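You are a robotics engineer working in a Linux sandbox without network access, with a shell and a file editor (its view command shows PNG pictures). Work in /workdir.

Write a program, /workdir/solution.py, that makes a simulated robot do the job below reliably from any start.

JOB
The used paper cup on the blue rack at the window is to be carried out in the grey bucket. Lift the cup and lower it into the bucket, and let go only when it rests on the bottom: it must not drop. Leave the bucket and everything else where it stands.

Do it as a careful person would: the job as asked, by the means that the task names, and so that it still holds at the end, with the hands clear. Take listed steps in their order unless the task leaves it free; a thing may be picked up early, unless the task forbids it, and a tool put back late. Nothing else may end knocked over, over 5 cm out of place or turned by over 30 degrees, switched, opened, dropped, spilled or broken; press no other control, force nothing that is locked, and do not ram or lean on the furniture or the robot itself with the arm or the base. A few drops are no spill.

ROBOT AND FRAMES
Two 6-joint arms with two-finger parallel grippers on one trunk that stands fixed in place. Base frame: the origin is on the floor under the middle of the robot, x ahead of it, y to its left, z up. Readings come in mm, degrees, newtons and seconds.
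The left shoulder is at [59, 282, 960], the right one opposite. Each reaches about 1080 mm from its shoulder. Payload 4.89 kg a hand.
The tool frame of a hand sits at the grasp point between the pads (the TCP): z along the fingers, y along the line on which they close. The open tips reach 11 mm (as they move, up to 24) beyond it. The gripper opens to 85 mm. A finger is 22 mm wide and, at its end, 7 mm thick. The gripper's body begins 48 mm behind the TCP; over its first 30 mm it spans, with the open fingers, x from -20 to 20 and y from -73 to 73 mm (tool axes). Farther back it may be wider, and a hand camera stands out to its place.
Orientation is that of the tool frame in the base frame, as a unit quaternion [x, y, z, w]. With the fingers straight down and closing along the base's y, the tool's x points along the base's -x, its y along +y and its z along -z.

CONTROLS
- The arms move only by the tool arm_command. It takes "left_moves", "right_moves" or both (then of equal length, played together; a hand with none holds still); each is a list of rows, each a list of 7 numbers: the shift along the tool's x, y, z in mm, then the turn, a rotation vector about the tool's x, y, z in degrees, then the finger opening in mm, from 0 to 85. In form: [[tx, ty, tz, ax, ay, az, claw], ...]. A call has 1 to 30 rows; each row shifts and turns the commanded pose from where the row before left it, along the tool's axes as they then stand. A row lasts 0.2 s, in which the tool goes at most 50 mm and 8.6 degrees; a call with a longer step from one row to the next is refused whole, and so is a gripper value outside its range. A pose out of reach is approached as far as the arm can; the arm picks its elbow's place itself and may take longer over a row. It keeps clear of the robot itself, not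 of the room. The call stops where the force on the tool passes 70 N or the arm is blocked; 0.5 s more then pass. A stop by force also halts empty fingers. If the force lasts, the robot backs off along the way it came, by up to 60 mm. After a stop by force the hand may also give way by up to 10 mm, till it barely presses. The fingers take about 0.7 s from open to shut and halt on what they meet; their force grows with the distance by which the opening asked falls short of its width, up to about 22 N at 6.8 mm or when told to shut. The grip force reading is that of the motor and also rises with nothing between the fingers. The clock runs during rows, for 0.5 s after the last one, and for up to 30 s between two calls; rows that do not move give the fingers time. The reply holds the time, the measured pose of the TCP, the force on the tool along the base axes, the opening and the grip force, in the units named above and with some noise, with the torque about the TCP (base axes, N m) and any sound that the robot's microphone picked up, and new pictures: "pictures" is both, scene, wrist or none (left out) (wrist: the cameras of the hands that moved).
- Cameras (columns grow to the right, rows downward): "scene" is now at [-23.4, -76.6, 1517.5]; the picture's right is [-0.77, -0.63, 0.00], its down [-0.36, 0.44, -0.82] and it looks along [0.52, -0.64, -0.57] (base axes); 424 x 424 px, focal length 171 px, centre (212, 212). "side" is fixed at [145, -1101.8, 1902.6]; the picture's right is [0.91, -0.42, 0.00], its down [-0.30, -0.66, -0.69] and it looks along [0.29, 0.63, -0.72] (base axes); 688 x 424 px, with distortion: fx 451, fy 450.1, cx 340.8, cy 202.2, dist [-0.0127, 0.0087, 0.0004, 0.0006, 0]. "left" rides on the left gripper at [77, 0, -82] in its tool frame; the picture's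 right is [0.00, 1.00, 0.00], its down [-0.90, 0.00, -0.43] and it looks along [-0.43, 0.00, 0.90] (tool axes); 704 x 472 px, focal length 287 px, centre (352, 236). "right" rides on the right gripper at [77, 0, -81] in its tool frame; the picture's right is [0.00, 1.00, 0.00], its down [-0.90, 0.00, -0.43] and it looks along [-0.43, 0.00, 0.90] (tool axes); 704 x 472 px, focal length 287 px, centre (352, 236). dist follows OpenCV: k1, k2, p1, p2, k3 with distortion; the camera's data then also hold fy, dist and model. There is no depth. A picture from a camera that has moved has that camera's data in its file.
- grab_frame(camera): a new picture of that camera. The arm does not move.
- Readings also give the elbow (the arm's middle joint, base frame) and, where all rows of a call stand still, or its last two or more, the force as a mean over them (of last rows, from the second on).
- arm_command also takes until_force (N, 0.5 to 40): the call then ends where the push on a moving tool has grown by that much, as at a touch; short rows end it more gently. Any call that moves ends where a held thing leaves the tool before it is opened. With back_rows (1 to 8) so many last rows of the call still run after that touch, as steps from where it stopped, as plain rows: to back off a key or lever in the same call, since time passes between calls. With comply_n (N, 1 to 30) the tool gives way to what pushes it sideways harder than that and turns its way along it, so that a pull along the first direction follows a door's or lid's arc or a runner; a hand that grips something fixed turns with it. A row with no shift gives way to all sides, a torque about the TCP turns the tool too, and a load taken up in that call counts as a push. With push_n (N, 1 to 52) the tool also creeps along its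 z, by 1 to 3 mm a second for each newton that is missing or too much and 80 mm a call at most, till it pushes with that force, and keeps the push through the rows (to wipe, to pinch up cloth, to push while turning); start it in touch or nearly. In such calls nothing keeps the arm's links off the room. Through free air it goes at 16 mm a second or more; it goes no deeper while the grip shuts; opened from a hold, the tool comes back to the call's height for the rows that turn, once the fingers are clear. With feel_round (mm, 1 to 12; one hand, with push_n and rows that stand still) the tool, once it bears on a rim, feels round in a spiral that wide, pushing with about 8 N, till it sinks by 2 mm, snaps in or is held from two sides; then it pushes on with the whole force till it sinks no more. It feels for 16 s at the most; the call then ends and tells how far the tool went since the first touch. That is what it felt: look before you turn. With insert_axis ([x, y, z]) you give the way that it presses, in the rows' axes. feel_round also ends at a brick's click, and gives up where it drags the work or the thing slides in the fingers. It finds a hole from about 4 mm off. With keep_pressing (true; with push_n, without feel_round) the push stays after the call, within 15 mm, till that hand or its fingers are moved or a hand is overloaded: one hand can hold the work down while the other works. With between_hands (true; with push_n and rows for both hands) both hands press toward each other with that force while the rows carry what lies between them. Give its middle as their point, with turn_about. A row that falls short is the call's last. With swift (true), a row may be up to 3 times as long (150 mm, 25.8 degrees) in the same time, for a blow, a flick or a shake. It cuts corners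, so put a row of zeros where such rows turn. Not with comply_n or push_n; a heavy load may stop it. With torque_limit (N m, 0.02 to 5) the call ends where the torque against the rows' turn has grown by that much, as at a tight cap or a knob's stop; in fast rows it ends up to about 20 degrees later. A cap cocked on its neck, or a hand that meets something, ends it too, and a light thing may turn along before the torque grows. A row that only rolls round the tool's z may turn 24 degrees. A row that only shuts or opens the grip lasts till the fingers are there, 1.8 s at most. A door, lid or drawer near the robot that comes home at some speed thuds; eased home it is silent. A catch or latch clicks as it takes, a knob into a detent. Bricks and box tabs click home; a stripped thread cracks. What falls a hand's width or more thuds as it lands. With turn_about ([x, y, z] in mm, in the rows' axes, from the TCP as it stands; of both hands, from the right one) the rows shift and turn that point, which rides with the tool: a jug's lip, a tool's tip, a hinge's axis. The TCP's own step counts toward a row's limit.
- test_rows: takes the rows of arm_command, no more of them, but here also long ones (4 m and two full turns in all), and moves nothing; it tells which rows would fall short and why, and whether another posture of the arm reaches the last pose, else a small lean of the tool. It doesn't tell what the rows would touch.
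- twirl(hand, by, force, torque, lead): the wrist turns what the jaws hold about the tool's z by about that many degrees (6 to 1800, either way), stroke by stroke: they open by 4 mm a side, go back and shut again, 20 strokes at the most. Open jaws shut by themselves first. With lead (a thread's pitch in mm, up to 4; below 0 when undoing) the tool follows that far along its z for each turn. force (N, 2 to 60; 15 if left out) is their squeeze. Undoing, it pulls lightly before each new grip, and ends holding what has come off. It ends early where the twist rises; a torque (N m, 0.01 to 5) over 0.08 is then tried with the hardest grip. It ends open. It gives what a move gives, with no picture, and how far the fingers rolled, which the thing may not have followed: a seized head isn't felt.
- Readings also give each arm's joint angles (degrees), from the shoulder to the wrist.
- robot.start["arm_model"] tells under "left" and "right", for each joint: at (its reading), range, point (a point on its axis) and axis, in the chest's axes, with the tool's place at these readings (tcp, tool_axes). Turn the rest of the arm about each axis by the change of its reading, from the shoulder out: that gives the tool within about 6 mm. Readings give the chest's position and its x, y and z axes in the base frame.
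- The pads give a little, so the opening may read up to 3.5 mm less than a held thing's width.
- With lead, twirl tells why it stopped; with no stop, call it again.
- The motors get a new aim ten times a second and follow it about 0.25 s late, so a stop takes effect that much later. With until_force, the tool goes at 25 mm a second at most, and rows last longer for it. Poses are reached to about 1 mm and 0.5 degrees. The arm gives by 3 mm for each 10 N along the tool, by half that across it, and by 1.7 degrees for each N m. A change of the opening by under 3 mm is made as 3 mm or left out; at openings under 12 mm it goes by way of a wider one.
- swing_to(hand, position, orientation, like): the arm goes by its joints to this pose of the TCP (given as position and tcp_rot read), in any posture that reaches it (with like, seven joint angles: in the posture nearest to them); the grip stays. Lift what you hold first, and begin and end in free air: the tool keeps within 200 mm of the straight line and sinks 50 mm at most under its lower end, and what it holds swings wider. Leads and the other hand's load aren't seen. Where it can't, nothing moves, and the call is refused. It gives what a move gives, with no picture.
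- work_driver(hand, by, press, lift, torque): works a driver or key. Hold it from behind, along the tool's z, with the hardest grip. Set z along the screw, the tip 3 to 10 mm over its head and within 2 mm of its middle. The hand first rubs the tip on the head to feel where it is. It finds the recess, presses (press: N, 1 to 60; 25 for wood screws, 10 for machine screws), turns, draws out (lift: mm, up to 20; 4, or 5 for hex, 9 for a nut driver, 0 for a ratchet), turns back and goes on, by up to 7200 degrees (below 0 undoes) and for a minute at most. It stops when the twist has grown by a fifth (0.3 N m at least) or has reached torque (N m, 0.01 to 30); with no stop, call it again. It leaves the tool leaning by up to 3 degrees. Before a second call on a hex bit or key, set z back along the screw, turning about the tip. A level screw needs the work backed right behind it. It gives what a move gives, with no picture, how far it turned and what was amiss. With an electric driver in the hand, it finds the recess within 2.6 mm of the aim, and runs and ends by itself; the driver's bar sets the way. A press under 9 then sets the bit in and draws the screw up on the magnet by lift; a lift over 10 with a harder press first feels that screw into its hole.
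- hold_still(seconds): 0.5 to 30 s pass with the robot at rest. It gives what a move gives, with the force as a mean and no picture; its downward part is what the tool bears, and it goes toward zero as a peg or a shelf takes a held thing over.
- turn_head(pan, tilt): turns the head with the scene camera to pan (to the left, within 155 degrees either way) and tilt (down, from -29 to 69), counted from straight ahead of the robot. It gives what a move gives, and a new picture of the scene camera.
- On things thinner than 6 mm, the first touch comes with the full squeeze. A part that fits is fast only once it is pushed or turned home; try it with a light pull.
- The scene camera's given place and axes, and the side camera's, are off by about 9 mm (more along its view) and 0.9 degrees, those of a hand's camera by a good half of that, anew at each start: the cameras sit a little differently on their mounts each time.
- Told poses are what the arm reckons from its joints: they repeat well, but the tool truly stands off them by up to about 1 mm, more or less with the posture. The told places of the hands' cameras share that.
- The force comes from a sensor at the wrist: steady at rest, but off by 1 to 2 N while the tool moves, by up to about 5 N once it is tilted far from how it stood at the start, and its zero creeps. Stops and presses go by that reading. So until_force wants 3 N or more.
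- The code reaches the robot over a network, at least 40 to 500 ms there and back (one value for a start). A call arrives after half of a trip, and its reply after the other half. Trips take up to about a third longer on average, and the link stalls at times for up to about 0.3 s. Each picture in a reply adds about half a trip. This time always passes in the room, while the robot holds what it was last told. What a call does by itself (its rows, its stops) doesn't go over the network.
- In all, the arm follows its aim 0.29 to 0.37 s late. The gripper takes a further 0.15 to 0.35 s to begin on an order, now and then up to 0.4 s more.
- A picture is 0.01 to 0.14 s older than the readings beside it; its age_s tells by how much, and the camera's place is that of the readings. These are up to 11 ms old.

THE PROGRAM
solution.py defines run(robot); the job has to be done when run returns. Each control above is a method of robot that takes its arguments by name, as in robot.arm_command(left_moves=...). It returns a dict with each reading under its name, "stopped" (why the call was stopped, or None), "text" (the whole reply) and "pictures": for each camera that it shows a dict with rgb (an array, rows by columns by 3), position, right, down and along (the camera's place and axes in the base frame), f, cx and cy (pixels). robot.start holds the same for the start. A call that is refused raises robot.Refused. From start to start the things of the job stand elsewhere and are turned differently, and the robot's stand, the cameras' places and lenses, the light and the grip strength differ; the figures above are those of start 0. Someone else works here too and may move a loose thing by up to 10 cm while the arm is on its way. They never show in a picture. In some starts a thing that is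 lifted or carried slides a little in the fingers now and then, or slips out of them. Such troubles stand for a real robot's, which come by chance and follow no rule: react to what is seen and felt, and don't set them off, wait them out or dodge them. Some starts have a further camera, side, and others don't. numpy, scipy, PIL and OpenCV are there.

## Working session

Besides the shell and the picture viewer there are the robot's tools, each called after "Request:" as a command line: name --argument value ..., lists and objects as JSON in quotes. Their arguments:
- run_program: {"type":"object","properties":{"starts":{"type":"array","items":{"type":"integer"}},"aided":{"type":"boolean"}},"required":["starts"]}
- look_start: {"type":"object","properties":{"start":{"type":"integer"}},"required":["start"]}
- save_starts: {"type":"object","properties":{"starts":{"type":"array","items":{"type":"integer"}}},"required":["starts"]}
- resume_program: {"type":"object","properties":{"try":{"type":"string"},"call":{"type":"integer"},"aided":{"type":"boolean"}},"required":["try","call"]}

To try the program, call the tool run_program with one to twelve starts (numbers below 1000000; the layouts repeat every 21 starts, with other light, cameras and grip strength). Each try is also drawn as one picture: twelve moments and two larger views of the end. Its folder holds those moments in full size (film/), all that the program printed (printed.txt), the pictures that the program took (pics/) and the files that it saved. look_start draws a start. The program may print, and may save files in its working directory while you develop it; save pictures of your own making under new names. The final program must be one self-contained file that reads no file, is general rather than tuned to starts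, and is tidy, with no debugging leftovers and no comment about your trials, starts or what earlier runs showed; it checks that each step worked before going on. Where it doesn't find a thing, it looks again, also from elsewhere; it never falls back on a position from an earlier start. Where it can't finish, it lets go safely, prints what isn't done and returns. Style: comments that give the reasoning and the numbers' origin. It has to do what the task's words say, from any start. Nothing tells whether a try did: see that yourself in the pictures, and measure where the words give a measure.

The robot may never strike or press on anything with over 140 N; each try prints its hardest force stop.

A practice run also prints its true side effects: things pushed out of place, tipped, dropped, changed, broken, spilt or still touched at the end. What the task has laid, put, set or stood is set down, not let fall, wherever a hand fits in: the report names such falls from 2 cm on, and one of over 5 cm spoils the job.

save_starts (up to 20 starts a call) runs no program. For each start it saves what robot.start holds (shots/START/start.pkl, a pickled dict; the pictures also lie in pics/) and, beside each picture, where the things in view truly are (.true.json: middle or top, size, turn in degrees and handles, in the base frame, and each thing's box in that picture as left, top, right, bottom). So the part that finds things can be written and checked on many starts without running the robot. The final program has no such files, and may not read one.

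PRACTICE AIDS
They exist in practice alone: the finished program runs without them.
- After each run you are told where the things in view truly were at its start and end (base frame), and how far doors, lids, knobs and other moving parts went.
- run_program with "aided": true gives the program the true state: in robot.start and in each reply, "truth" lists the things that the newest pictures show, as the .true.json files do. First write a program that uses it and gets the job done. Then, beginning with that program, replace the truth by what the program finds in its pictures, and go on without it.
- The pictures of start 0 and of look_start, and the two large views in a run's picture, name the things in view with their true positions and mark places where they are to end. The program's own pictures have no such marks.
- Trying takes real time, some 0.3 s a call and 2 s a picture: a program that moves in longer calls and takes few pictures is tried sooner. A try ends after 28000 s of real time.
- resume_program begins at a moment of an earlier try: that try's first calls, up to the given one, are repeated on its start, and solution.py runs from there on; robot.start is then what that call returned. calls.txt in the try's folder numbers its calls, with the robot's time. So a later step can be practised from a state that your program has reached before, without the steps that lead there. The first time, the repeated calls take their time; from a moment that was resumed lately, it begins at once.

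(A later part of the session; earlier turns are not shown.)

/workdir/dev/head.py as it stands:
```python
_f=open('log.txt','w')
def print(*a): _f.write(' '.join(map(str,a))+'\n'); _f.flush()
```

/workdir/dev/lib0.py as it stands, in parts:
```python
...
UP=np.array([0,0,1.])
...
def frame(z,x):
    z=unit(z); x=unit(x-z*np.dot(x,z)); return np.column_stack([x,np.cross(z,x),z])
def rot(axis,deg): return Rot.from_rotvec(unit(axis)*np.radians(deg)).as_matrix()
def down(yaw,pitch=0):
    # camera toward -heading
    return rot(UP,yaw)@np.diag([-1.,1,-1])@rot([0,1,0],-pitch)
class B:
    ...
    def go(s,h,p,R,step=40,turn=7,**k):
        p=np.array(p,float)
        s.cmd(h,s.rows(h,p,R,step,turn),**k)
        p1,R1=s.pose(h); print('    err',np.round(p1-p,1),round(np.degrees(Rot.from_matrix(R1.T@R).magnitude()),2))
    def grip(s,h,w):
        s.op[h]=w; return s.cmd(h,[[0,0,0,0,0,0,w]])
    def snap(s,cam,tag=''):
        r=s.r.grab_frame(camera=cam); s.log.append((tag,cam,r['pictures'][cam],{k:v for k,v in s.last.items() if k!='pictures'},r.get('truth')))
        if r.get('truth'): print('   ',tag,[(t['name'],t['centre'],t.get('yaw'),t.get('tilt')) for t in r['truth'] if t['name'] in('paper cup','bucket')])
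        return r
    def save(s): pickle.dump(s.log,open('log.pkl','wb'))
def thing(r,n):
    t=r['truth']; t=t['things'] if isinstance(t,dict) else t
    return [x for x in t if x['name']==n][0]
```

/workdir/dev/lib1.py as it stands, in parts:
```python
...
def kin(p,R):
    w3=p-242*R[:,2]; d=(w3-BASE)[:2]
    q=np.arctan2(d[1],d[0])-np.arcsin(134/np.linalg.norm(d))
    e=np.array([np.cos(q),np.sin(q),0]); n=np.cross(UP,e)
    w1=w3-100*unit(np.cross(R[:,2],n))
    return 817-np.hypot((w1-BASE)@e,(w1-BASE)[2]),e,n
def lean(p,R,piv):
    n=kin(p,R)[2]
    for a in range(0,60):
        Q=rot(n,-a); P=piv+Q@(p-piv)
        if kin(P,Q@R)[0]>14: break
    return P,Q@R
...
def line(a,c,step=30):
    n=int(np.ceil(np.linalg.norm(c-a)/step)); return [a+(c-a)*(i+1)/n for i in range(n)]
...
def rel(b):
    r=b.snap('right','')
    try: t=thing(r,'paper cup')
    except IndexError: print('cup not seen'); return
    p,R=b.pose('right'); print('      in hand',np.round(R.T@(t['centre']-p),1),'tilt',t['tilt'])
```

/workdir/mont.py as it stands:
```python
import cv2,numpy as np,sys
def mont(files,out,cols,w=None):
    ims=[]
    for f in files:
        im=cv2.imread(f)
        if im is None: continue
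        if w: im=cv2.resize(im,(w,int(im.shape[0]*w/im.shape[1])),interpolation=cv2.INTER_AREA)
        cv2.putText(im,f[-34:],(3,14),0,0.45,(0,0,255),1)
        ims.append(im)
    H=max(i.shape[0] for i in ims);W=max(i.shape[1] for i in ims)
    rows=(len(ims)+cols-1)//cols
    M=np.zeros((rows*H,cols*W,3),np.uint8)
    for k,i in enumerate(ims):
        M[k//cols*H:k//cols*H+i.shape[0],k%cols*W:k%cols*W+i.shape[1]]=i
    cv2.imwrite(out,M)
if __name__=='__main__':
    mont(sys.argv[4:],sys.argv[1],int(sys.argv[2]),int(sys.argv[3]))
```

View /tmp/a.jpg

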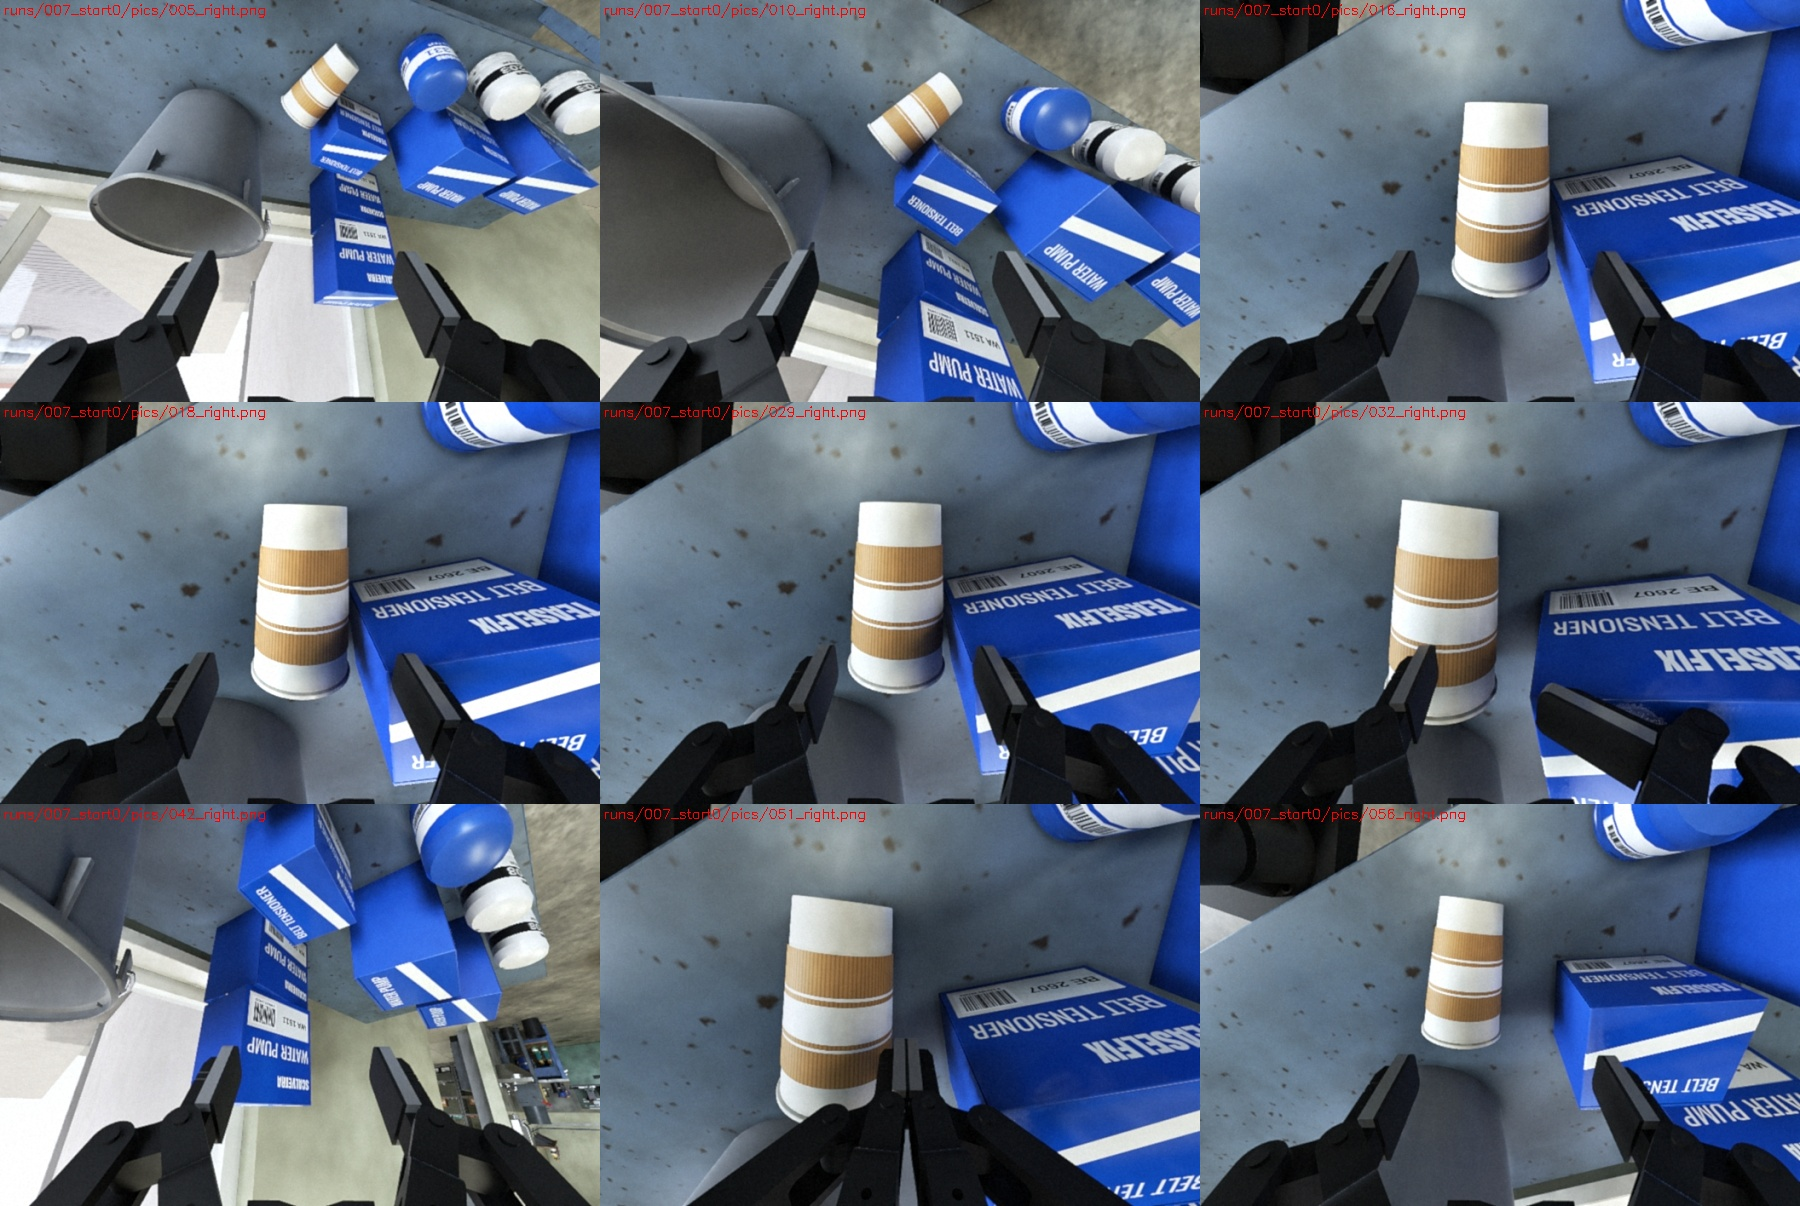

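```bash
cd /workdir; cat > dev/e5.py <<'E'
def run(robot):
    b=B(robot); H='right'
    t=thing(robot.start,'paper cup'); c=np.array(t['centre']); k=np.array(thing(robot.start,'bucket')['centre'])
    b.go('left',[450,450,1426],down(0))
    b.go('left',[250,600,1420],down(30))
    a=np.array([np.cos(np.radians(-69)),np.sin(np.radians(-69)),0])
    R=frame(-UP,-a)
    g=c-a*44; g[2]=1003
    b.op[H]=76
    b.go(H,g+UP*290,R); b.go(H,g+UP*130,R); b.snap(H,'hover')
    if b.go(H,g,R,until_force=4) or b.last['stopped']: return b.save()
    rel(b)
    for w in(67,64,61,58):
        b.grip(H,w); rel(b)
    b.go(H,g+UP*60,R); rel(b)
    R2=frame(-UP,[0,-1,0.])
    R2=frame(-UP,[-1,0,0.])
    b.go(H,g+UP*300,R); rel(b)
    b.go(H,g+UP*300,R2); rel(b)
    b.go(H,g+UP*330,down(0,-40)); rel(b)
    b.go(H,g+UP*330,down(0,40)); rel(b)
    b.go(H,g+UP*300,R); rel(b)
    g2=g+[-70,-20,0]
    b.go(H,g2+UP*200,R); 
    b.go(H,g2+UP*20,R); rel(b)
    b.go(H,g2-UP*15,R,step=3,until_force=3); rel(b)
    for w in(54,50,0):
        b.grip(H,w); rel(b)
    b.grip(H,80); rel(b)
    b.go(H,g2+UP*150,R); rel(b)
    b.save()
E
cat dev/head.py dev/lib0.py dev/lib1.py dev/e5.py > solution.py
```

```text
(no output)
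```

Request:
run_program --starts '[0]' --aided true

```text
start 0: the program ran to its end; ended at 56 s after 42 calls; force stops 0; side effects: cup rack broken; picture: runs/008_start0/film.png
truly, at the start (base frame, mm): paper cup middle [448.0, -416.0, 1005.0], turned 21.0 degrees; bucket middle [441.0, -686.0, 1102.0], turned 61.0 degrees; oil filter middle [706.0, -15.0, 1018.0], turned -135.0 degrees
truly, at the end (base frame, mm): paper cup middle [380.0, -436.0, 1005.0], turned 22.0 degrees; bucket middle [441.0, -686.0, 1102.0], turned 61.0 degrees; belt tensioner box middle [563.0, -413.0, 1030.0], turned -147.0 degrees; oil filter middle [508.0, -242.0, 1024.0], turned -135.0 degrees; water pump box middle [676.0, -243.0, 1055.0], turned -147.0 degrees; oil filter middle [601.0, -134.0, 1018.0], turned -135.0 degrees; bucket handle middle [558.0, -750.0, 1208.0], turned to 93.0 degrees (shut 93.0, open -93.0); water pump box middle [762.0, -496.0, 1225.0], turned -138.0 degrees; water pump box middle [762.0, -496.0, 1055.0], turned -147.0 degrees
truly, parts that move: bucket handle turns from 93 (shut) to -93 (open) degrees: 93 at the start, 93 to 93 on the way, 93 at the end
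```

```bash
cd /workdir; d=$(ls -d runs/* | tail -1); grep -v "err \[" $d/log.txt | grep -v bucket | sed 's/T \[[^]]*\]//' | cut -c1-110 | tail -38 | paste - - ; python3 mont.py /tmp/a.jpg 3 500 $(ls $d/pics/0*.png | grep -v 000_ | sed -n '2p;6p;7p;11p;14p;17p')
```

```text
9.1 right [432.6, -374.5, 1132.8] F [-0.1, 0.1, 0.4]  w 76.5 0.0 stop None	15.3 right [433.1, -375.0, 1003.9] F [0.0, 0.6, 1.3]  w 76.5 0.1 stop None
      in hand [-43.6  -0.9  -1.2] tilt 84	16.9 right [433.1, -375.0, 1004.0] F [0.1, 0.4, 1.1]  w 67.3 0.1 stop None
      in hand [-43.6  -0.9  -1.1] tilt 84	18.9 right [433.1, -375.0, 1004.0] F [0.1, 0.7, 1.2]  w 63.9 0.1 stop None
      in hand [-44.    0.1  -1.1] tilt 84	20.8 right [433.1, -375.0, 1004.1] F [-0.1, 0.5, 1.3]  w 61.5 1.0 stop None
      in hand [-44.    0.1  -1. ] tilt 84	23.3 right [433.0, -375.1, 1003.5] F [0.3, 0.4, 1.3]  w 68.0 0.0 stop stopped in row 1 (right hand): the held 
      in hand [-44.8   0.1  -1.6] tilt 84	24.8 right [431.4, -374.9, 1063.0] F [0.5, -0.5, 0.2]  w 58.8 1.7 stop None
      in hand [-45.3   0.6  -1. ] tilt 84	27.2 right [432.5, -374.7, 1303.4] F [0.5, 0.7, -0.3]  w 58.8 1.5 stop None
      in hand [-45.8   0.9  -0.7] tilt 84	30.2 right [433.0, -374.6, 1303.1] F [0.5, 0.6, -0.3]  w 58.8 1.5 stop None
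      in hand [-46.    0.7  -1.2] tilt 85	32.5 right [432.9, -375.2, 1333.0] F [-0.1, -1.0, 0.7]  w 58.8 1.7 stop None
      in hand [-45.7   0.3  -1.3] tilt 124	35.9 right [431.6, -375.9, 1333.2] F [-0.8, 1.5, -0.7]  w 58.8 1.3 stop None
      in hand [-45.5   1.   -0.9] tilt 45	39.3 right [432.3, -375.2, 1302.7] F [0.2, -0.2, 0.1]  w 58.8 2.1 stop None
      in hand [-45.    0.8  -1. ] tilt 84	41.1 right [361.9, -393.9, 1202.9] F [0.7, 0.4, 1.1]  w 58.8 1.3 stop None
43.0 right [362.6, -394.8, 1023.3] F [0.2, 0.5, 0.1]  w 58.8 1.4 stop None	      in hand [-45.3   0.2  -0.9] tilt 85
45.7 right [362.7, -395.2, 1002.4] F [0.0, 0.5, -0.5]  w 58.8 1.5 stop stopped in row 9 (right hand): the forc	      in hand [-44.9   0.2  -4.5] tilt 84
47.8 right [362.6, -395.1, 1002.5] F [-0.1, 0.4, 0.0]  w 56.1 3.7 stop None	      in hand [-45.    0.3  -3.4] tilt 84
50.1 right [362.6, -395.1, 1002.4] F [0.1, 0.8, 0.0]  w 53.0 6.5 stop None	      in hand [-45.    0.3  -2.5] tilt 84
51.8 right [362.5, -395.0, 1003.5] F [-0.3, 0.3, 1.6]  w 46.9 20.1 stop None	      in hand [-44.2   0.7  -1.4] tilt 84
53.6 right [362.7, -394.8, 1002.6] F [-0.1, 0.8, 0.5]  w 80.9 0.1 stop None	      in hand [-44.7   1.1  -2.3] tilt 84
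55.4 right [361.8, -395.1, 1153.1] F [0.2, 0.7, 0.2]  w 80.9 0.1 stop None	      in hand [-44.7   1.4 148.1] tilt 84
```

View /tmp/a.jpg

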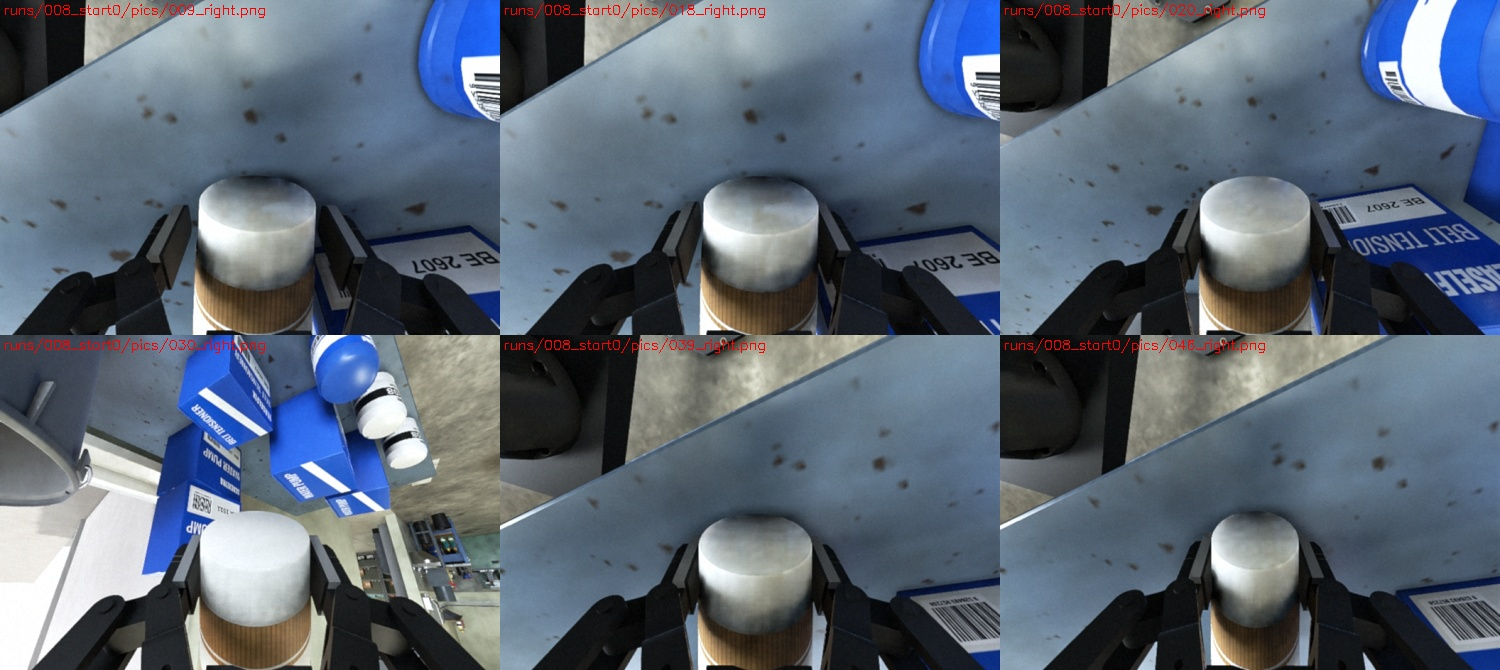

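```bash
cd /workdir; grep "the held" runs/008_start0/log.txt | cut -c80-; cat > /tmp/s.py <<'E'
import pickle,cv2,numpy as np,time
L=pickle.load(open('runs/007_start0/log.pkl','rb'))
def stereo(a,b):
    x=b['position']-a['position'];B=np.linalg.norm(x);x/=B
    z=a['along']-x*(a['along']@x);z/=np.linalg.norm(z);Q=np.array([x,np.cross(z,x),z])
    K=np.array([[a['f'],0,a['cx']-.5],[0,a['f'],a['cy']-.5],[0,0,1]])
    ims=[]
    N=128
    for c in(a,b):
        C=np.array([c['right'],c['down'],c['along']])
        im=cv2.warpPerspective(c['rgb'],K@Q@C.T@np.linalg.inv(K),(704,300))
        ims.append(cv2.copyMakeBorder(im,0,0,N,0,cv2.BORDER_CONSTANT))
    m=cv2.StereoSGBM_create(0,N,5,P1=600,P2=4800,disp12MaxDiff=1,uniquenessRatio=8,speckleWindowSize=200,speckleRange=1,mode=cv2.STEREO_SGBM_MODE_HH)
    d=m.compute(*ims)[:,N:]/16.
    v,u=np.mgrid[:300,:704]
    Z=a['f']*B/np.maximum(d,.1)
    P=a['position']+np.stack([(u-K[0,2])/a['f']*Z,(v-K[1,2])/a['f']*Z,Z],-1)@Q
    return ims[0][:,N:],P,(d>4)&(u-d>3)
out=[];maps=[]
for i in(1,3):
    t=time.time();im,P,ok=stereo(L[i][2],L[i+1][2]);print(time.time()-t)
    h=cv2.applyColorMap(np.clip((P[...,2]-900)/450*255,0,255).astype('u1'),cv2.COLORMAP_TURBO);h[~ok]=0
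    out.append(np.hstack([im[...,::-1],h]))
    p=P[ok];H=np.zeros((140,140));ix=((p[:,0]-100)/7).astype(int);iy=((p[:,1]+900)/7).astype(int);g=(ix>=0)&(ix<140)&(iy>=0)&(iy<140)
    np.maximum.at(H,(ix[g],iy[g]),p[g,2])
    m=cv2.applyColorMap(np.clip((H-900)/450*255,0,255).astype('u1'),cv2.COLORMAP_TURBO);m[H==0]=0
    maps.append(cv2.resize(m[::-1,::-1],(704,704),interpolation=0))
    z=p[:,2];z=z[abs(z-970)<30];print(np.percentile(z,[10,50,90]))
cv2.imwrite('/tmp/a.jpg',np.vstack(out+[np.hstack(maps)]))
E
python3 /tmp/s.py
```

```text
8.0 0.0 stop stopped in row 1 (right hand): the held thing left the tool; the commanded pose is now the measured one
0.20113205909729004
[953.54816533 967.45898564 985.59650586]
0.16886329650878906
[958.04094891 968.07435383 983.70980096]
```

View /tmp/a.jpg

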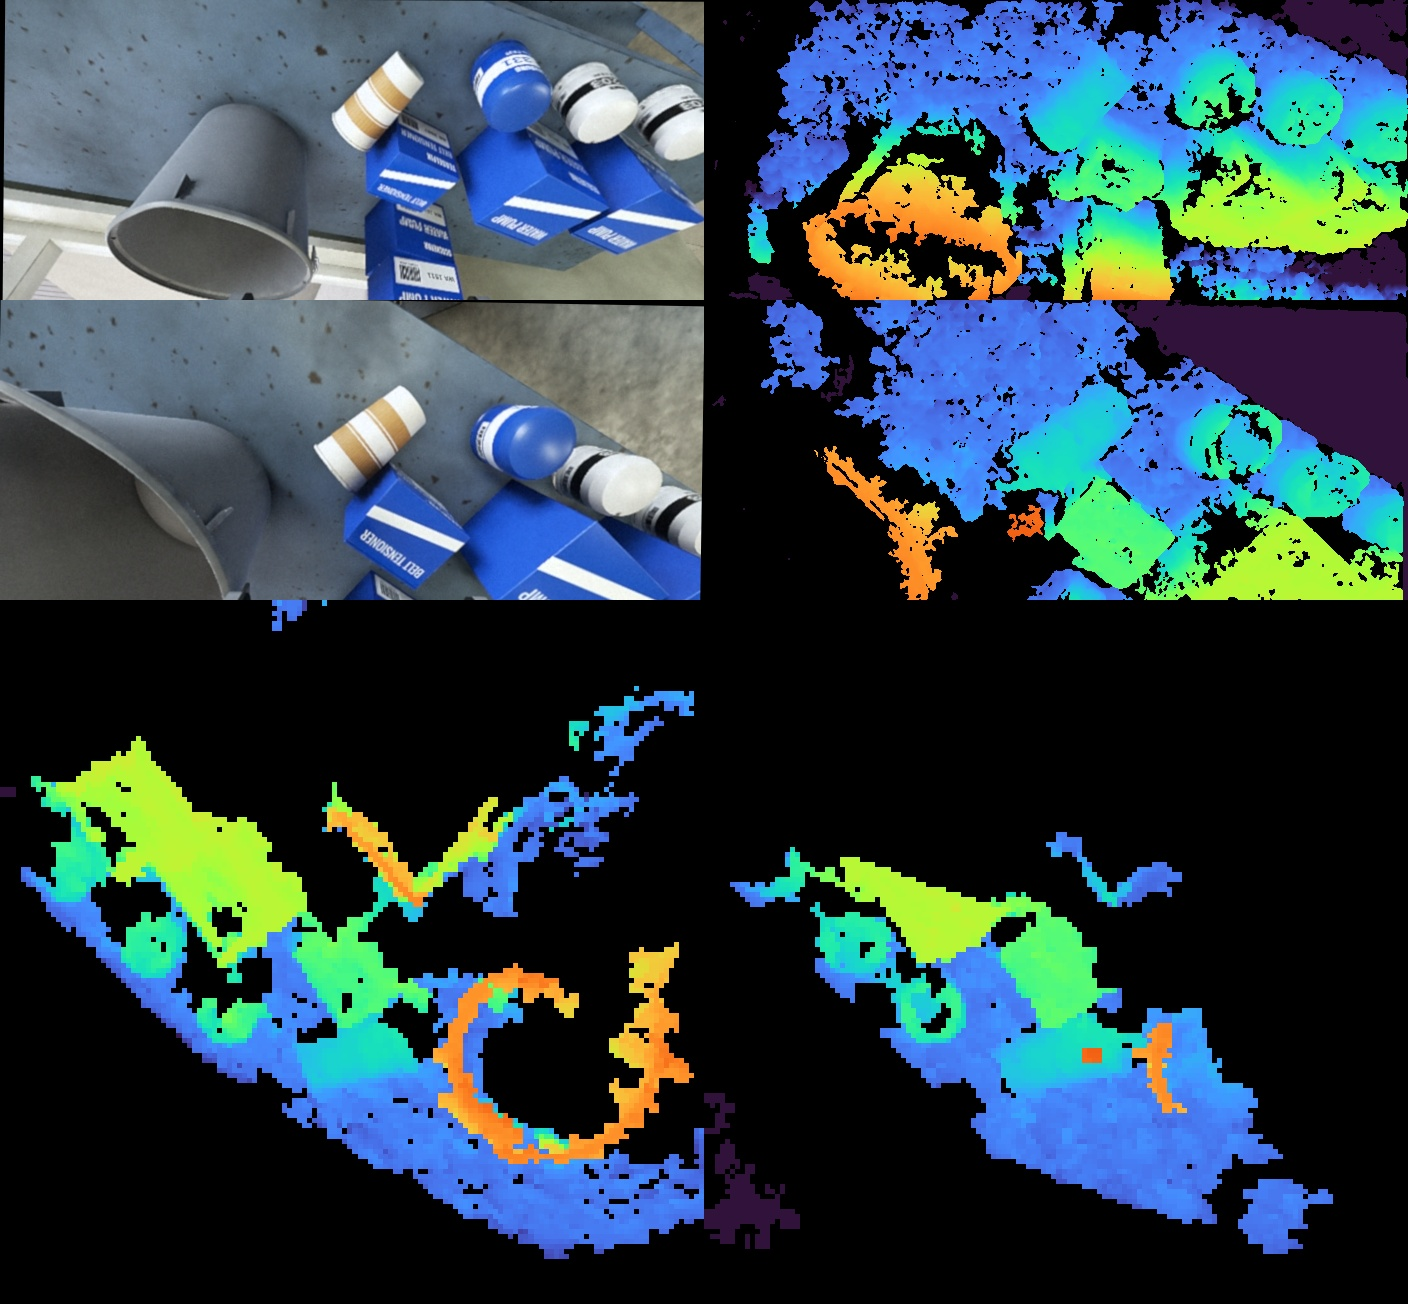

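```bash
cd /workdir; cat > dev/vis0.py <<'E'
import numpy as np, cv2
from collections import namedtuple
UP=np.array([0,0,1.])
Shape=namedtuple('Shape','height r_foot r_top bands shine')
def unit(v):
    v=np.asarray(v,float); return v/np.maximum(np.linalg.norm(v,axis=-1,keepdims=True),1e-9)
class View:
    def __init__(s,pic):
        s.rgb=pic['rgb']; s.eye=np.array(pic['position'],float)
        s.axes=np.array([pic['right'],pic['down'],pic['along']],float)
        s.f=pic['f']; s.centre=np.array([pic['cx'],pic['cy']])-.5
        log=np.log(cv2.GaussianBlur(s.rgb.astype('f4'),(0,0),0.8)+8)
        s.warm=log[...,0]-log[...,2]; s.bright=log[...,1]
    def pixel(s,P):
        c=(P-s.eye)@s.axes.T
        return c[...,:2]*s.f/np.maximum(c[...,2:],1)+s.centre
    def read(s,img,P):
        uv=s.pixel(P).astype('f4')
        return cv2.remap(img,uv,None,cv2.INTER_LINEAR,borderMode=cv2.BORDER_CONSTANT,borderValue=np.nan)
E
cat > /tmp/u.py <<'E'
import sys;sys.path.insert(0,'dev')
from vis0 import *
import pickle,json,glob
L=pickle.load(open('runs/007_start0/log.pkl','rb'))
v=View(L[5][2]);a=np.array([np.cos(np.radians(-69))*np.cos(.105),np.sin(np.radians(-69))*np.cos(.105),np.sin(.105)])
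foot=np.array([448,-416,1005])-66*a
l=unit(np.cross(UP,a))
s,y=np.meshgrid(np.arange(-10,145,.2),np.arange(-55,55,.2))
P=foot+s[...,None]*a+y[...,None]*l
im1=v.read(v.rgb,P)
u=np.cross(a,l)
s,ph=np.meshgrid(np.arange(-10,145,.2),np.radians(np.arange(-80,80,.5)))
P=foot+s[...,None]*a+(28.5+s/132*12)[...,None]*(np.cos(ph)[...,None]*u+np.sin(ph)[...,None]*l)
im2=v.read(v.rgb,P)
im=np.vstack([im1,im2])[...,::-1].copy()
for k in range(0,141,10): cv2.line(im,((k+10)*5,500),((k+10)*5,600),(0,0,255) if k%50==0 else (0,255,0),1)
for k in range(-50,51,10): cv2.line(im,(0,(k+55)*5),(775,(k+55)*5),(0,255,0),1)
w=v.read(v.warm,P)[140:180].mean(0);print(' '.join(f'{s[0,i]:.0f}:{w[i]:.2f}' for i in range(0,775,10)))
ims=[]
for st in(2,5,8,6):
    d=pickle.load(open(f'shots/{st}/start.pkl','rb'));vv=View(d['pictures']['left'])
    ims.append(cv2.resize(cv2.applyColorMap(np.clip(vv.warm*128+128,0,255).astype('u1'),cv2.COLORMAP_TURBO),(580,435)))
cv2.imwrite('/tmp/a.jpg',np.hstack([im,np.vstack([np.hstack(ims[:2]),np.hstack(ims[2:])])]))
E
python3 /tmp/u.py
```

```text
-10:-0.19 -8:-0.21 -6:-0.21 -4:-0.22 -2:-0.23 -0:-0.21 2:0.00 4:0.01 6:0.01 8:0.01 10:0.01 12:0.01 14:0.01 16:0.01 18:0.01 20:0.01 22:0.01 24:0.02 26:0.02 28:0.38 30:0.66 32:0.66 34:0.66 36:0.67 38:0.66 40:0.66 42:0.67 44:0.67 46:0.67 48:0.67 50:0.27 52:0.14 54:0.57 56:0.03 58:-0.03 60:-0.03 62:-0.03 64:-0.03 66:-0.03 68:-0.04 70:-0.04 72:-0.04 74:-0.04 76:-0.03 78:0.32 80:0.35 82:0.06 84:0.58 86:0.67 88:0.66 90:0.66 92:0.65 94:0.65 96:0.64 98:0.63 100:0.63 102:0.62 104:0.46 106:0.01 108:-0.05 110:-0.05 112:-0.05 114:-0.04 116:-0.03 118:-0.02 120:-0.02 122:-0.01 124:-0.01 126:-0.01 128:-0.01 130:-0.00 132:-0.03 134:-0.20 136:-0.24 138:-0.24 140:-0.23 142:-0.22 144:-0.22
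```

View /tmp/a.jpg

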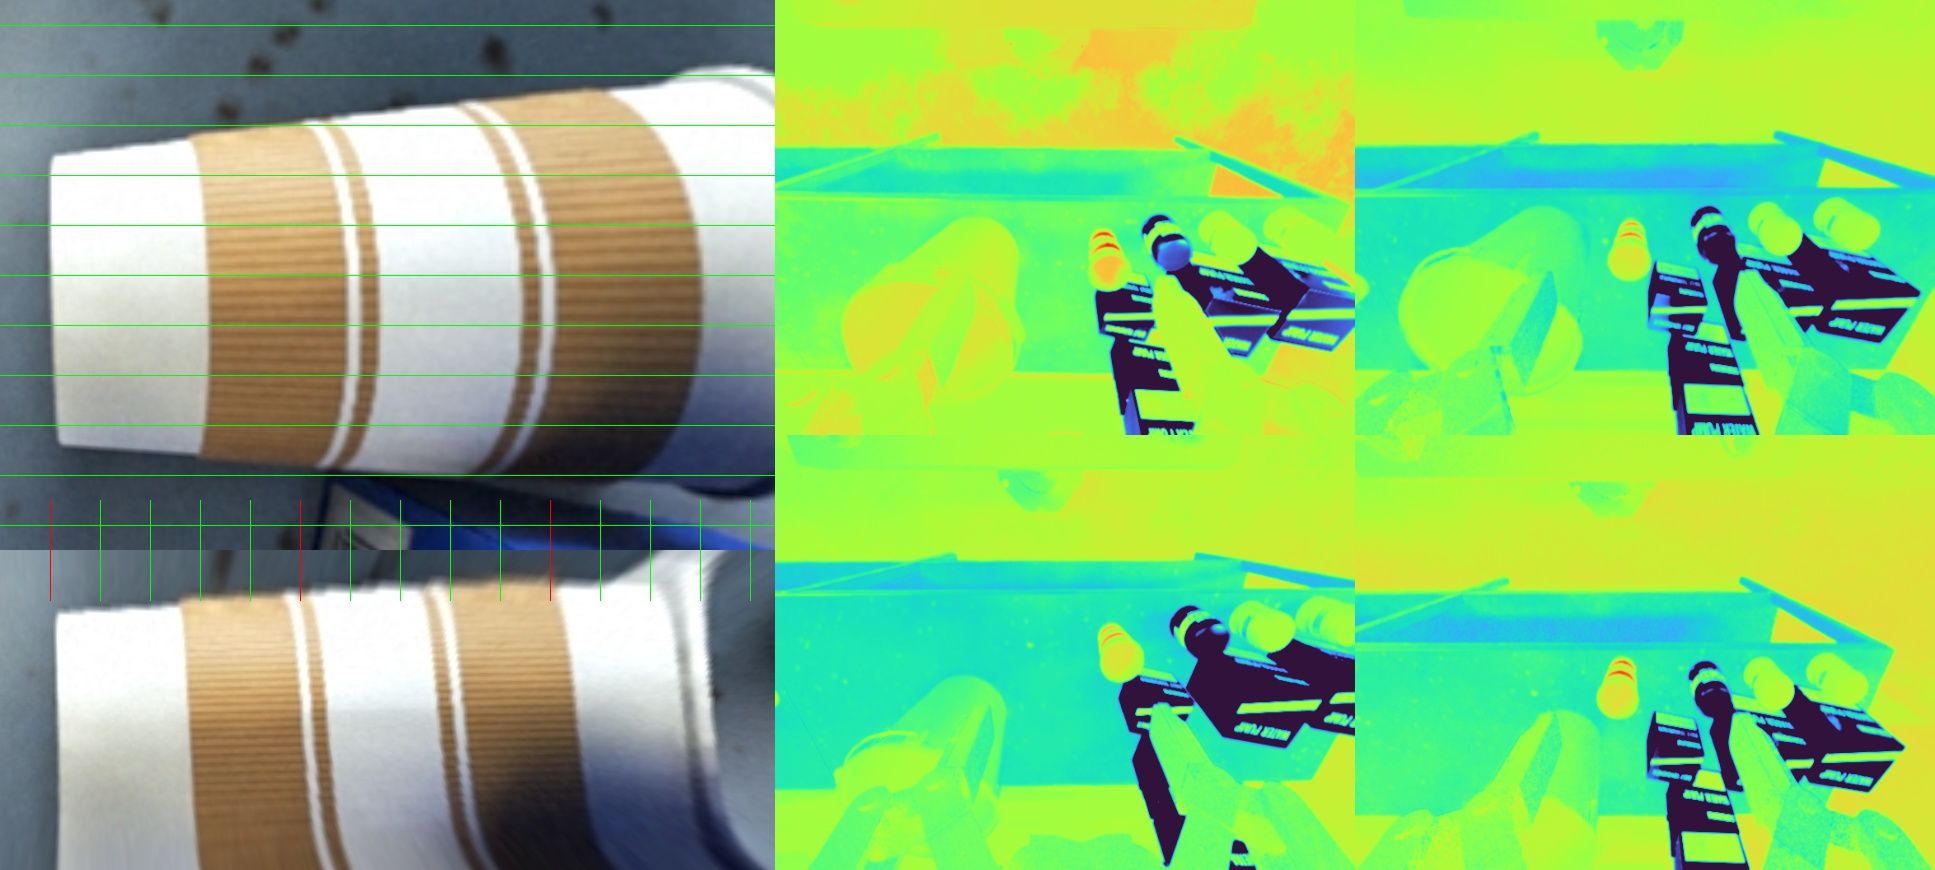

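```bash
cd /workdir; cat > dev/vis1.py <<'E'
from vis0 import *
Shape=namedtuple('Shape','height r_foot r_top r_rim bands shine step')
CUP=Shape(132.,28.5,40.,42.,((27,1),(52.5,-1),(79,1),(104,-1)),0.35,0.25)
BUCKET=Shape(265.,103.,130.,136.,(),0.0,0.12)
RACK=970.
def edges(shape,foot,axis,eye,gap):
    H,r0,r1,rr=shape[:4]
    rel=eye-foot; up=(rel*axis).sum(-1,keepdims=True)
    side=rel-up*axis; e1=unit(side+1e-6); e2=np.cross(axis,e1)
    slope=(r1-r0)/H
    limb=np.arccos(np.clip((r0+slope*up)/np.maximum(np.linalg.norm(side,axis=-1,keepdims=True),1e-6),-1,1))
    def arc(near,n,part=1.):
        half=np.where(near,limb,np.pi-limb)*part
        phi=np.where(near,0,np.pi)+half*((np.arange(n)+.5)*2/n-1)
        return np.cos(phi)[...,None]*e1[:,None]+np.sin(phi)[...,None]*e2[:,None],2*half/n+0*phi
    A=axis[:,None];F=foot[:,None]
    pts,tan,wt=[],[],[]
    for near,n,h,r in((up<H,28,H,rr),(up>0,10,0,r0)):
        out,d=arc(near,n); pts.append(F+h*A+r*out); tan.append(np.cross(A,out)*(r*d)[...,None])
    t=(np.arange(8)+.5)/8
    for s in(-1,1):
        out=(np.cos(limb)*e1+s*np.sin(limb)*e2)[:,None]
        pts.append(F+(H*t)[:,None]*A+(r0+slope*H*t)[:,None]*out)
        tan.append(np.broadcast_to((A+slope*out)*H/8*((limb>0)&(limb<np.pi))[...,None],pts[-1].shape))
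    P=np.concatenate(pts,1);T=np.concatenate(tan,1)
    N=np.cross(T,unit(P-eye));W=np.linalg.norm(N,axis=-1);N=unit(N)
    N*=np.sign((N*(P-F-A*H/2)).sum(-1,keepdims=True))
    res=[(P-gap*N,P+gap*N,W)]
    if shape.bands:
        out,d=arc(True,8,.85);G=A+slope*out;a,b,w=[],[],[]
        for h,s in shape.bands:
            Q=F+h*A+(r0+slope*h)*out
            facing=np.clip((unit(eye-Q)*(out-slope*A)).sum(-1),0,1)
            k=np.minimum(gap/np.maximum(facing,.1),10)[...,None]*s*G
            a.append(Q+k);b.append(Q-k);w.append(d*(r0+slope*h)*np.minimum(facing*2.5,1))
        res.append(tuple(np.concatenate(x,1) for x in(a,b,w)))
    return res
def match(shape,foot,axis,view,gap,parts=False):
    axis=np.broadcast_to(axis,foot.shape)
    imgs=(view.warm+shape.shine*view.bright,view.warm)
    got=0;tot=0;pp=[]
    for img,(a,b,w) in zip(imgs,edges(shape,foot,axis,view.eye,gap)):
        c=np.nan_to_num(np.tanh((view.read(img,a)-view.read(img,b))/shape.step))
        got=got+(c*w).sum(1);tot=tot+w.sum(1);pp.append((c*w).sum(1)/np.maximum(w.sum(1),1))
    return pp if parts else got/tot
def refine(score,x,spread,gaps,n=160):
    rng=np.random.default_rng(0);x=np.array(x,float);sd=np.array(spread,float)
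    for gap in gaps:
        for _ in range(3):
            X=x+sd*rng.standard_normal((n,len(x)));X[0]=x
            best=X[np.argsort(-score(X,gap))[:n//8]]
            x=best.mean(0);sd=.35*sd+.75*best.std(0)
    return x
def cup_pose(X,lying):
    if lying:
        a=np.radians(X[:,2]);s=np.radians(5.8)
        axis=np.stack([np.cos(a)*np.cos(s),np.sin(a)*np.cos(s),0*a+np.sin(s)],1)
        return np.stack([X[:,0],X[:,1],0*a+RACK+35],1)-66*axis,axis
    return np.stack([X[:,0],X[:,1],0*X[:,0]+RACK],1),UP
def draw(im,shape,foot,axis,view,col):
    for a,b,w in edges(shape,foot[None],np.array(axis,float).reshape(1,3),view.eye,.01):
        for u in view.pixel(a[0][w[0]>.3]): cv2.circle(im,(int(round(u[0])),int(round(u[1]))),1,col,-1)
E
cat > /tmp/t.py <<'E'
import sys;sys.path.insert(0,'dev')
from vis1 import *
import pickle,json,glob,time
def peaks(X,s,k,sep):
    out=[]
    s=s.copy()
    for _ in range(k):
        i=np.argmax(s);out.append(X[i]);s[np.linalg.norm(X[:,:2]-X[i,:2],axis=1)<sep]=-9
    return out
def grid(step): return np.stack(np.meshgrid(np.arange(300,1050,step),np.arange(-900,600,step)),-1).reshape(-1,2).astype(float)
for st in range(0,22):
    d=pickle.load(open(f'shots/{st}/start.pkl','rb'))
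    th={t['name']:t for t in json.load(open(f'shots/{st}/pics/000_scene.true.json'))['things']}
    line=f'{st:2d}'
    for cam in('right','scene'):
        v=View(d['pictures'][cam]);t=time.time()
        for shape,name,step,gaps in((CUP,'paper cup',8,(7,4,2.5)),(BUCKET,'bucket',12,(10,7,5))):
            if cam=='scene': gaps=(gaps[0],6,6)
            f=lambda X,g:match(shape,*cup_pose(X,False),v,g)
            X=grid(step);s=f(X,gaps[0])
            r=[refine(f,x,[6,6],gaps,64) for x in peaks(X,s,3,60)]
            sc=[f(x[None],gaps[-1])[0] for x in r];o=np.argsort(sc)[::-1]
            e=r[o[0]]-th[name]['centre'][:2]
            line+=f' | {e[0]:5.0f} {e[1]:5.0f} {sc[o[0]]:.2f} {sc[o[1]]:.2f}'
    print(line,f'{time.time()-t:.1f}')
E
python3 /tmp/t.py
```

```text
 0 |   238    33 0.33 0.29 |  -131   461 0.31 0.29 |   554  -231 0.47 0.41 |   553   334 0.45 0.38 0.5
 1 |    -4    -1 0.75 0.36 |    -2    -1 0.39 0.33 |    -6     4 0.89 0.43 |   348   828 0.40 0.37 0.5
 2 |    -3    -5 0.88 0.34 |   -13    -2 0.37 0.26 |     2   -22 0.90 0.46 |     4   -18 0.37 0.36 0.5
 3 |    -5    -1 0.83 0.30 |     5    -4 0.33 0.27 |    11    -0 0.93 0.47 |   217   702 0.42 0.32 0.5
 4 |   -11     0 0.89 0.33 |   -12     2 0.44 0.29 |     1     5 0.94 0.38 |   -40   367 0.36 0.35 0.6
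 5 |    -6    -8 0.65 0.26 |   -13    -7 0.34 0.30 |    -6    -8 0.89 0.47 |   375   648 0.45 0.36 0.5
 6 |   -10    -4 0.90 0.31 |    -7    -4 0.32 0.18 |     3    -4 0.87 0.46 |   -98   249 0.36 0.33 0.5
 7 |    -1     5 0.70 0.30 |     8    -1 0.37 0.30 |   -20    -8 0.92 0.42 |   283   777 0.41 0.33 0.5
 8 |    -5    -8 0.90 0.40 |    -7     5 0.33 0.30 |     2    -7 0.91 0.40 |    -7   498 0.39 0.39 0.5
 9 |     3    -4 0.71 0.36 |    -4    -2 0.41 0.25 |   -13     5 0.89 0.45 |   -74   538 0.39 0.35 0.5
10 |     9     3 0.81 0.28 |    15    -9 0.34 0.27 |    -3    -6 0.94 0.39 |   270   368 0.35 0.35 0.5
11 |     8    -9 0.88 0.32 |    18   -15 0.37 0.24 |   -11   -17 0.90 0.43 |   159   790 0.45 0.37 0.5
12 |     6     2 0.87 0.31 |    12    -2 0.30 0.24 |     7     2 0.92 0.40 |    48   257 0.33 0.31 0.5
13 |    -9    -4 0.77 0.25 |   -11   388 0.33 0.29 |     7    17 0.86 0.65 |   289   833 0.41 0.37 0.6
14 |     6     5 0.82 0.29 |    -0     4 0.34 0.27 |   -11    -6 0.93 0.43 |   324   716 0.43 0.32 0.5
15 |     6    -7 0.82 0.25 |    -1   -18 0.45 0.27 |    -1    -4 0.91 0.59 |   338   723 0.49 0.41 0.6
16 |    -5   -14 0.90 0.28 |     5    -6 0.35 0.31 |     2     9 0.91 0.51 |   242   734 0.47 0.43 0.5
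17 |    -4    -3 0.86 0.33 |    -9    -5 0.30 0.24 |     1     0 0.94 0.46 |   264   547 0.36 0.33 0.5
18 |     4     8 0.90 0.33 |     2     7 0.39 0.23 |    14     0 0.95 0.41 |   -20   519 0.40 0.32 0.5
19 |     5     1 0.94 0.38 |    -3    -5 0.48 0.29 |    10    -1 0.95 0.48 |   192   664 0.30 0.29 0.5
20 |     1    -0 0.80 0.29 |    10   -12 0.33 0.32 |    -2    -8 0.93 0.56 |   195   556 0.48 0.45 0.5
21 |   507  -132 0.31 0.30 |   200    16 0.26 0.20 |   591  -257 0.45 0.43 |    83   276 0.48 0.43 0.5
```

```bash
cd /workdir; cat > dev/e6.py <<'E'
def viewpose(target,heading,slant,dist,offaxis):
    R=down(heading,slant-25.4+offaxis)
    ray=rot(UP,heading)@np.array([np.sin(np.radians(slant)),0,-np.cos(np.radians(slant))])
    p=target-ray*dist-R@np.array([77,0,-81.])
    return lean(p,R,target)
def pair(b,p,R,base,tag):
    for s in(.5,-.5)[::-1]:
        b.go('right',p+R[:,1]*base*s,R); b.snap('right',tag)
def run(robot):
    b=B(robot); H='right'
    t=thing(robot.start,'paper cup'); c=np.array(t['centre'])
    b.go('left',[400,330,1426],down(0))
    b.go('left',[250,600,1420],down(30))
    pan=robot.start['head pan, tilt'][0]
    h=rot(UP,pan)@[1,0,0]
    R=down(pan,31)
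    pair(b,h*270+UP*1520-R@[77,0,-81.],R,90,'far')
    b.snap('scene','s')
    e=kin(c,down(0))[1]
    p,R=viewpose(c,np.degrees(np.arctan2(e[1],e[0]))-15,24,430,12)
    pair(b,p,R,70,'near')
    b.save()
E
cat dev/head.py dev/lib0.py dev/lib1.py dev/e6.py > solution.py
```

```text
(no output)
```

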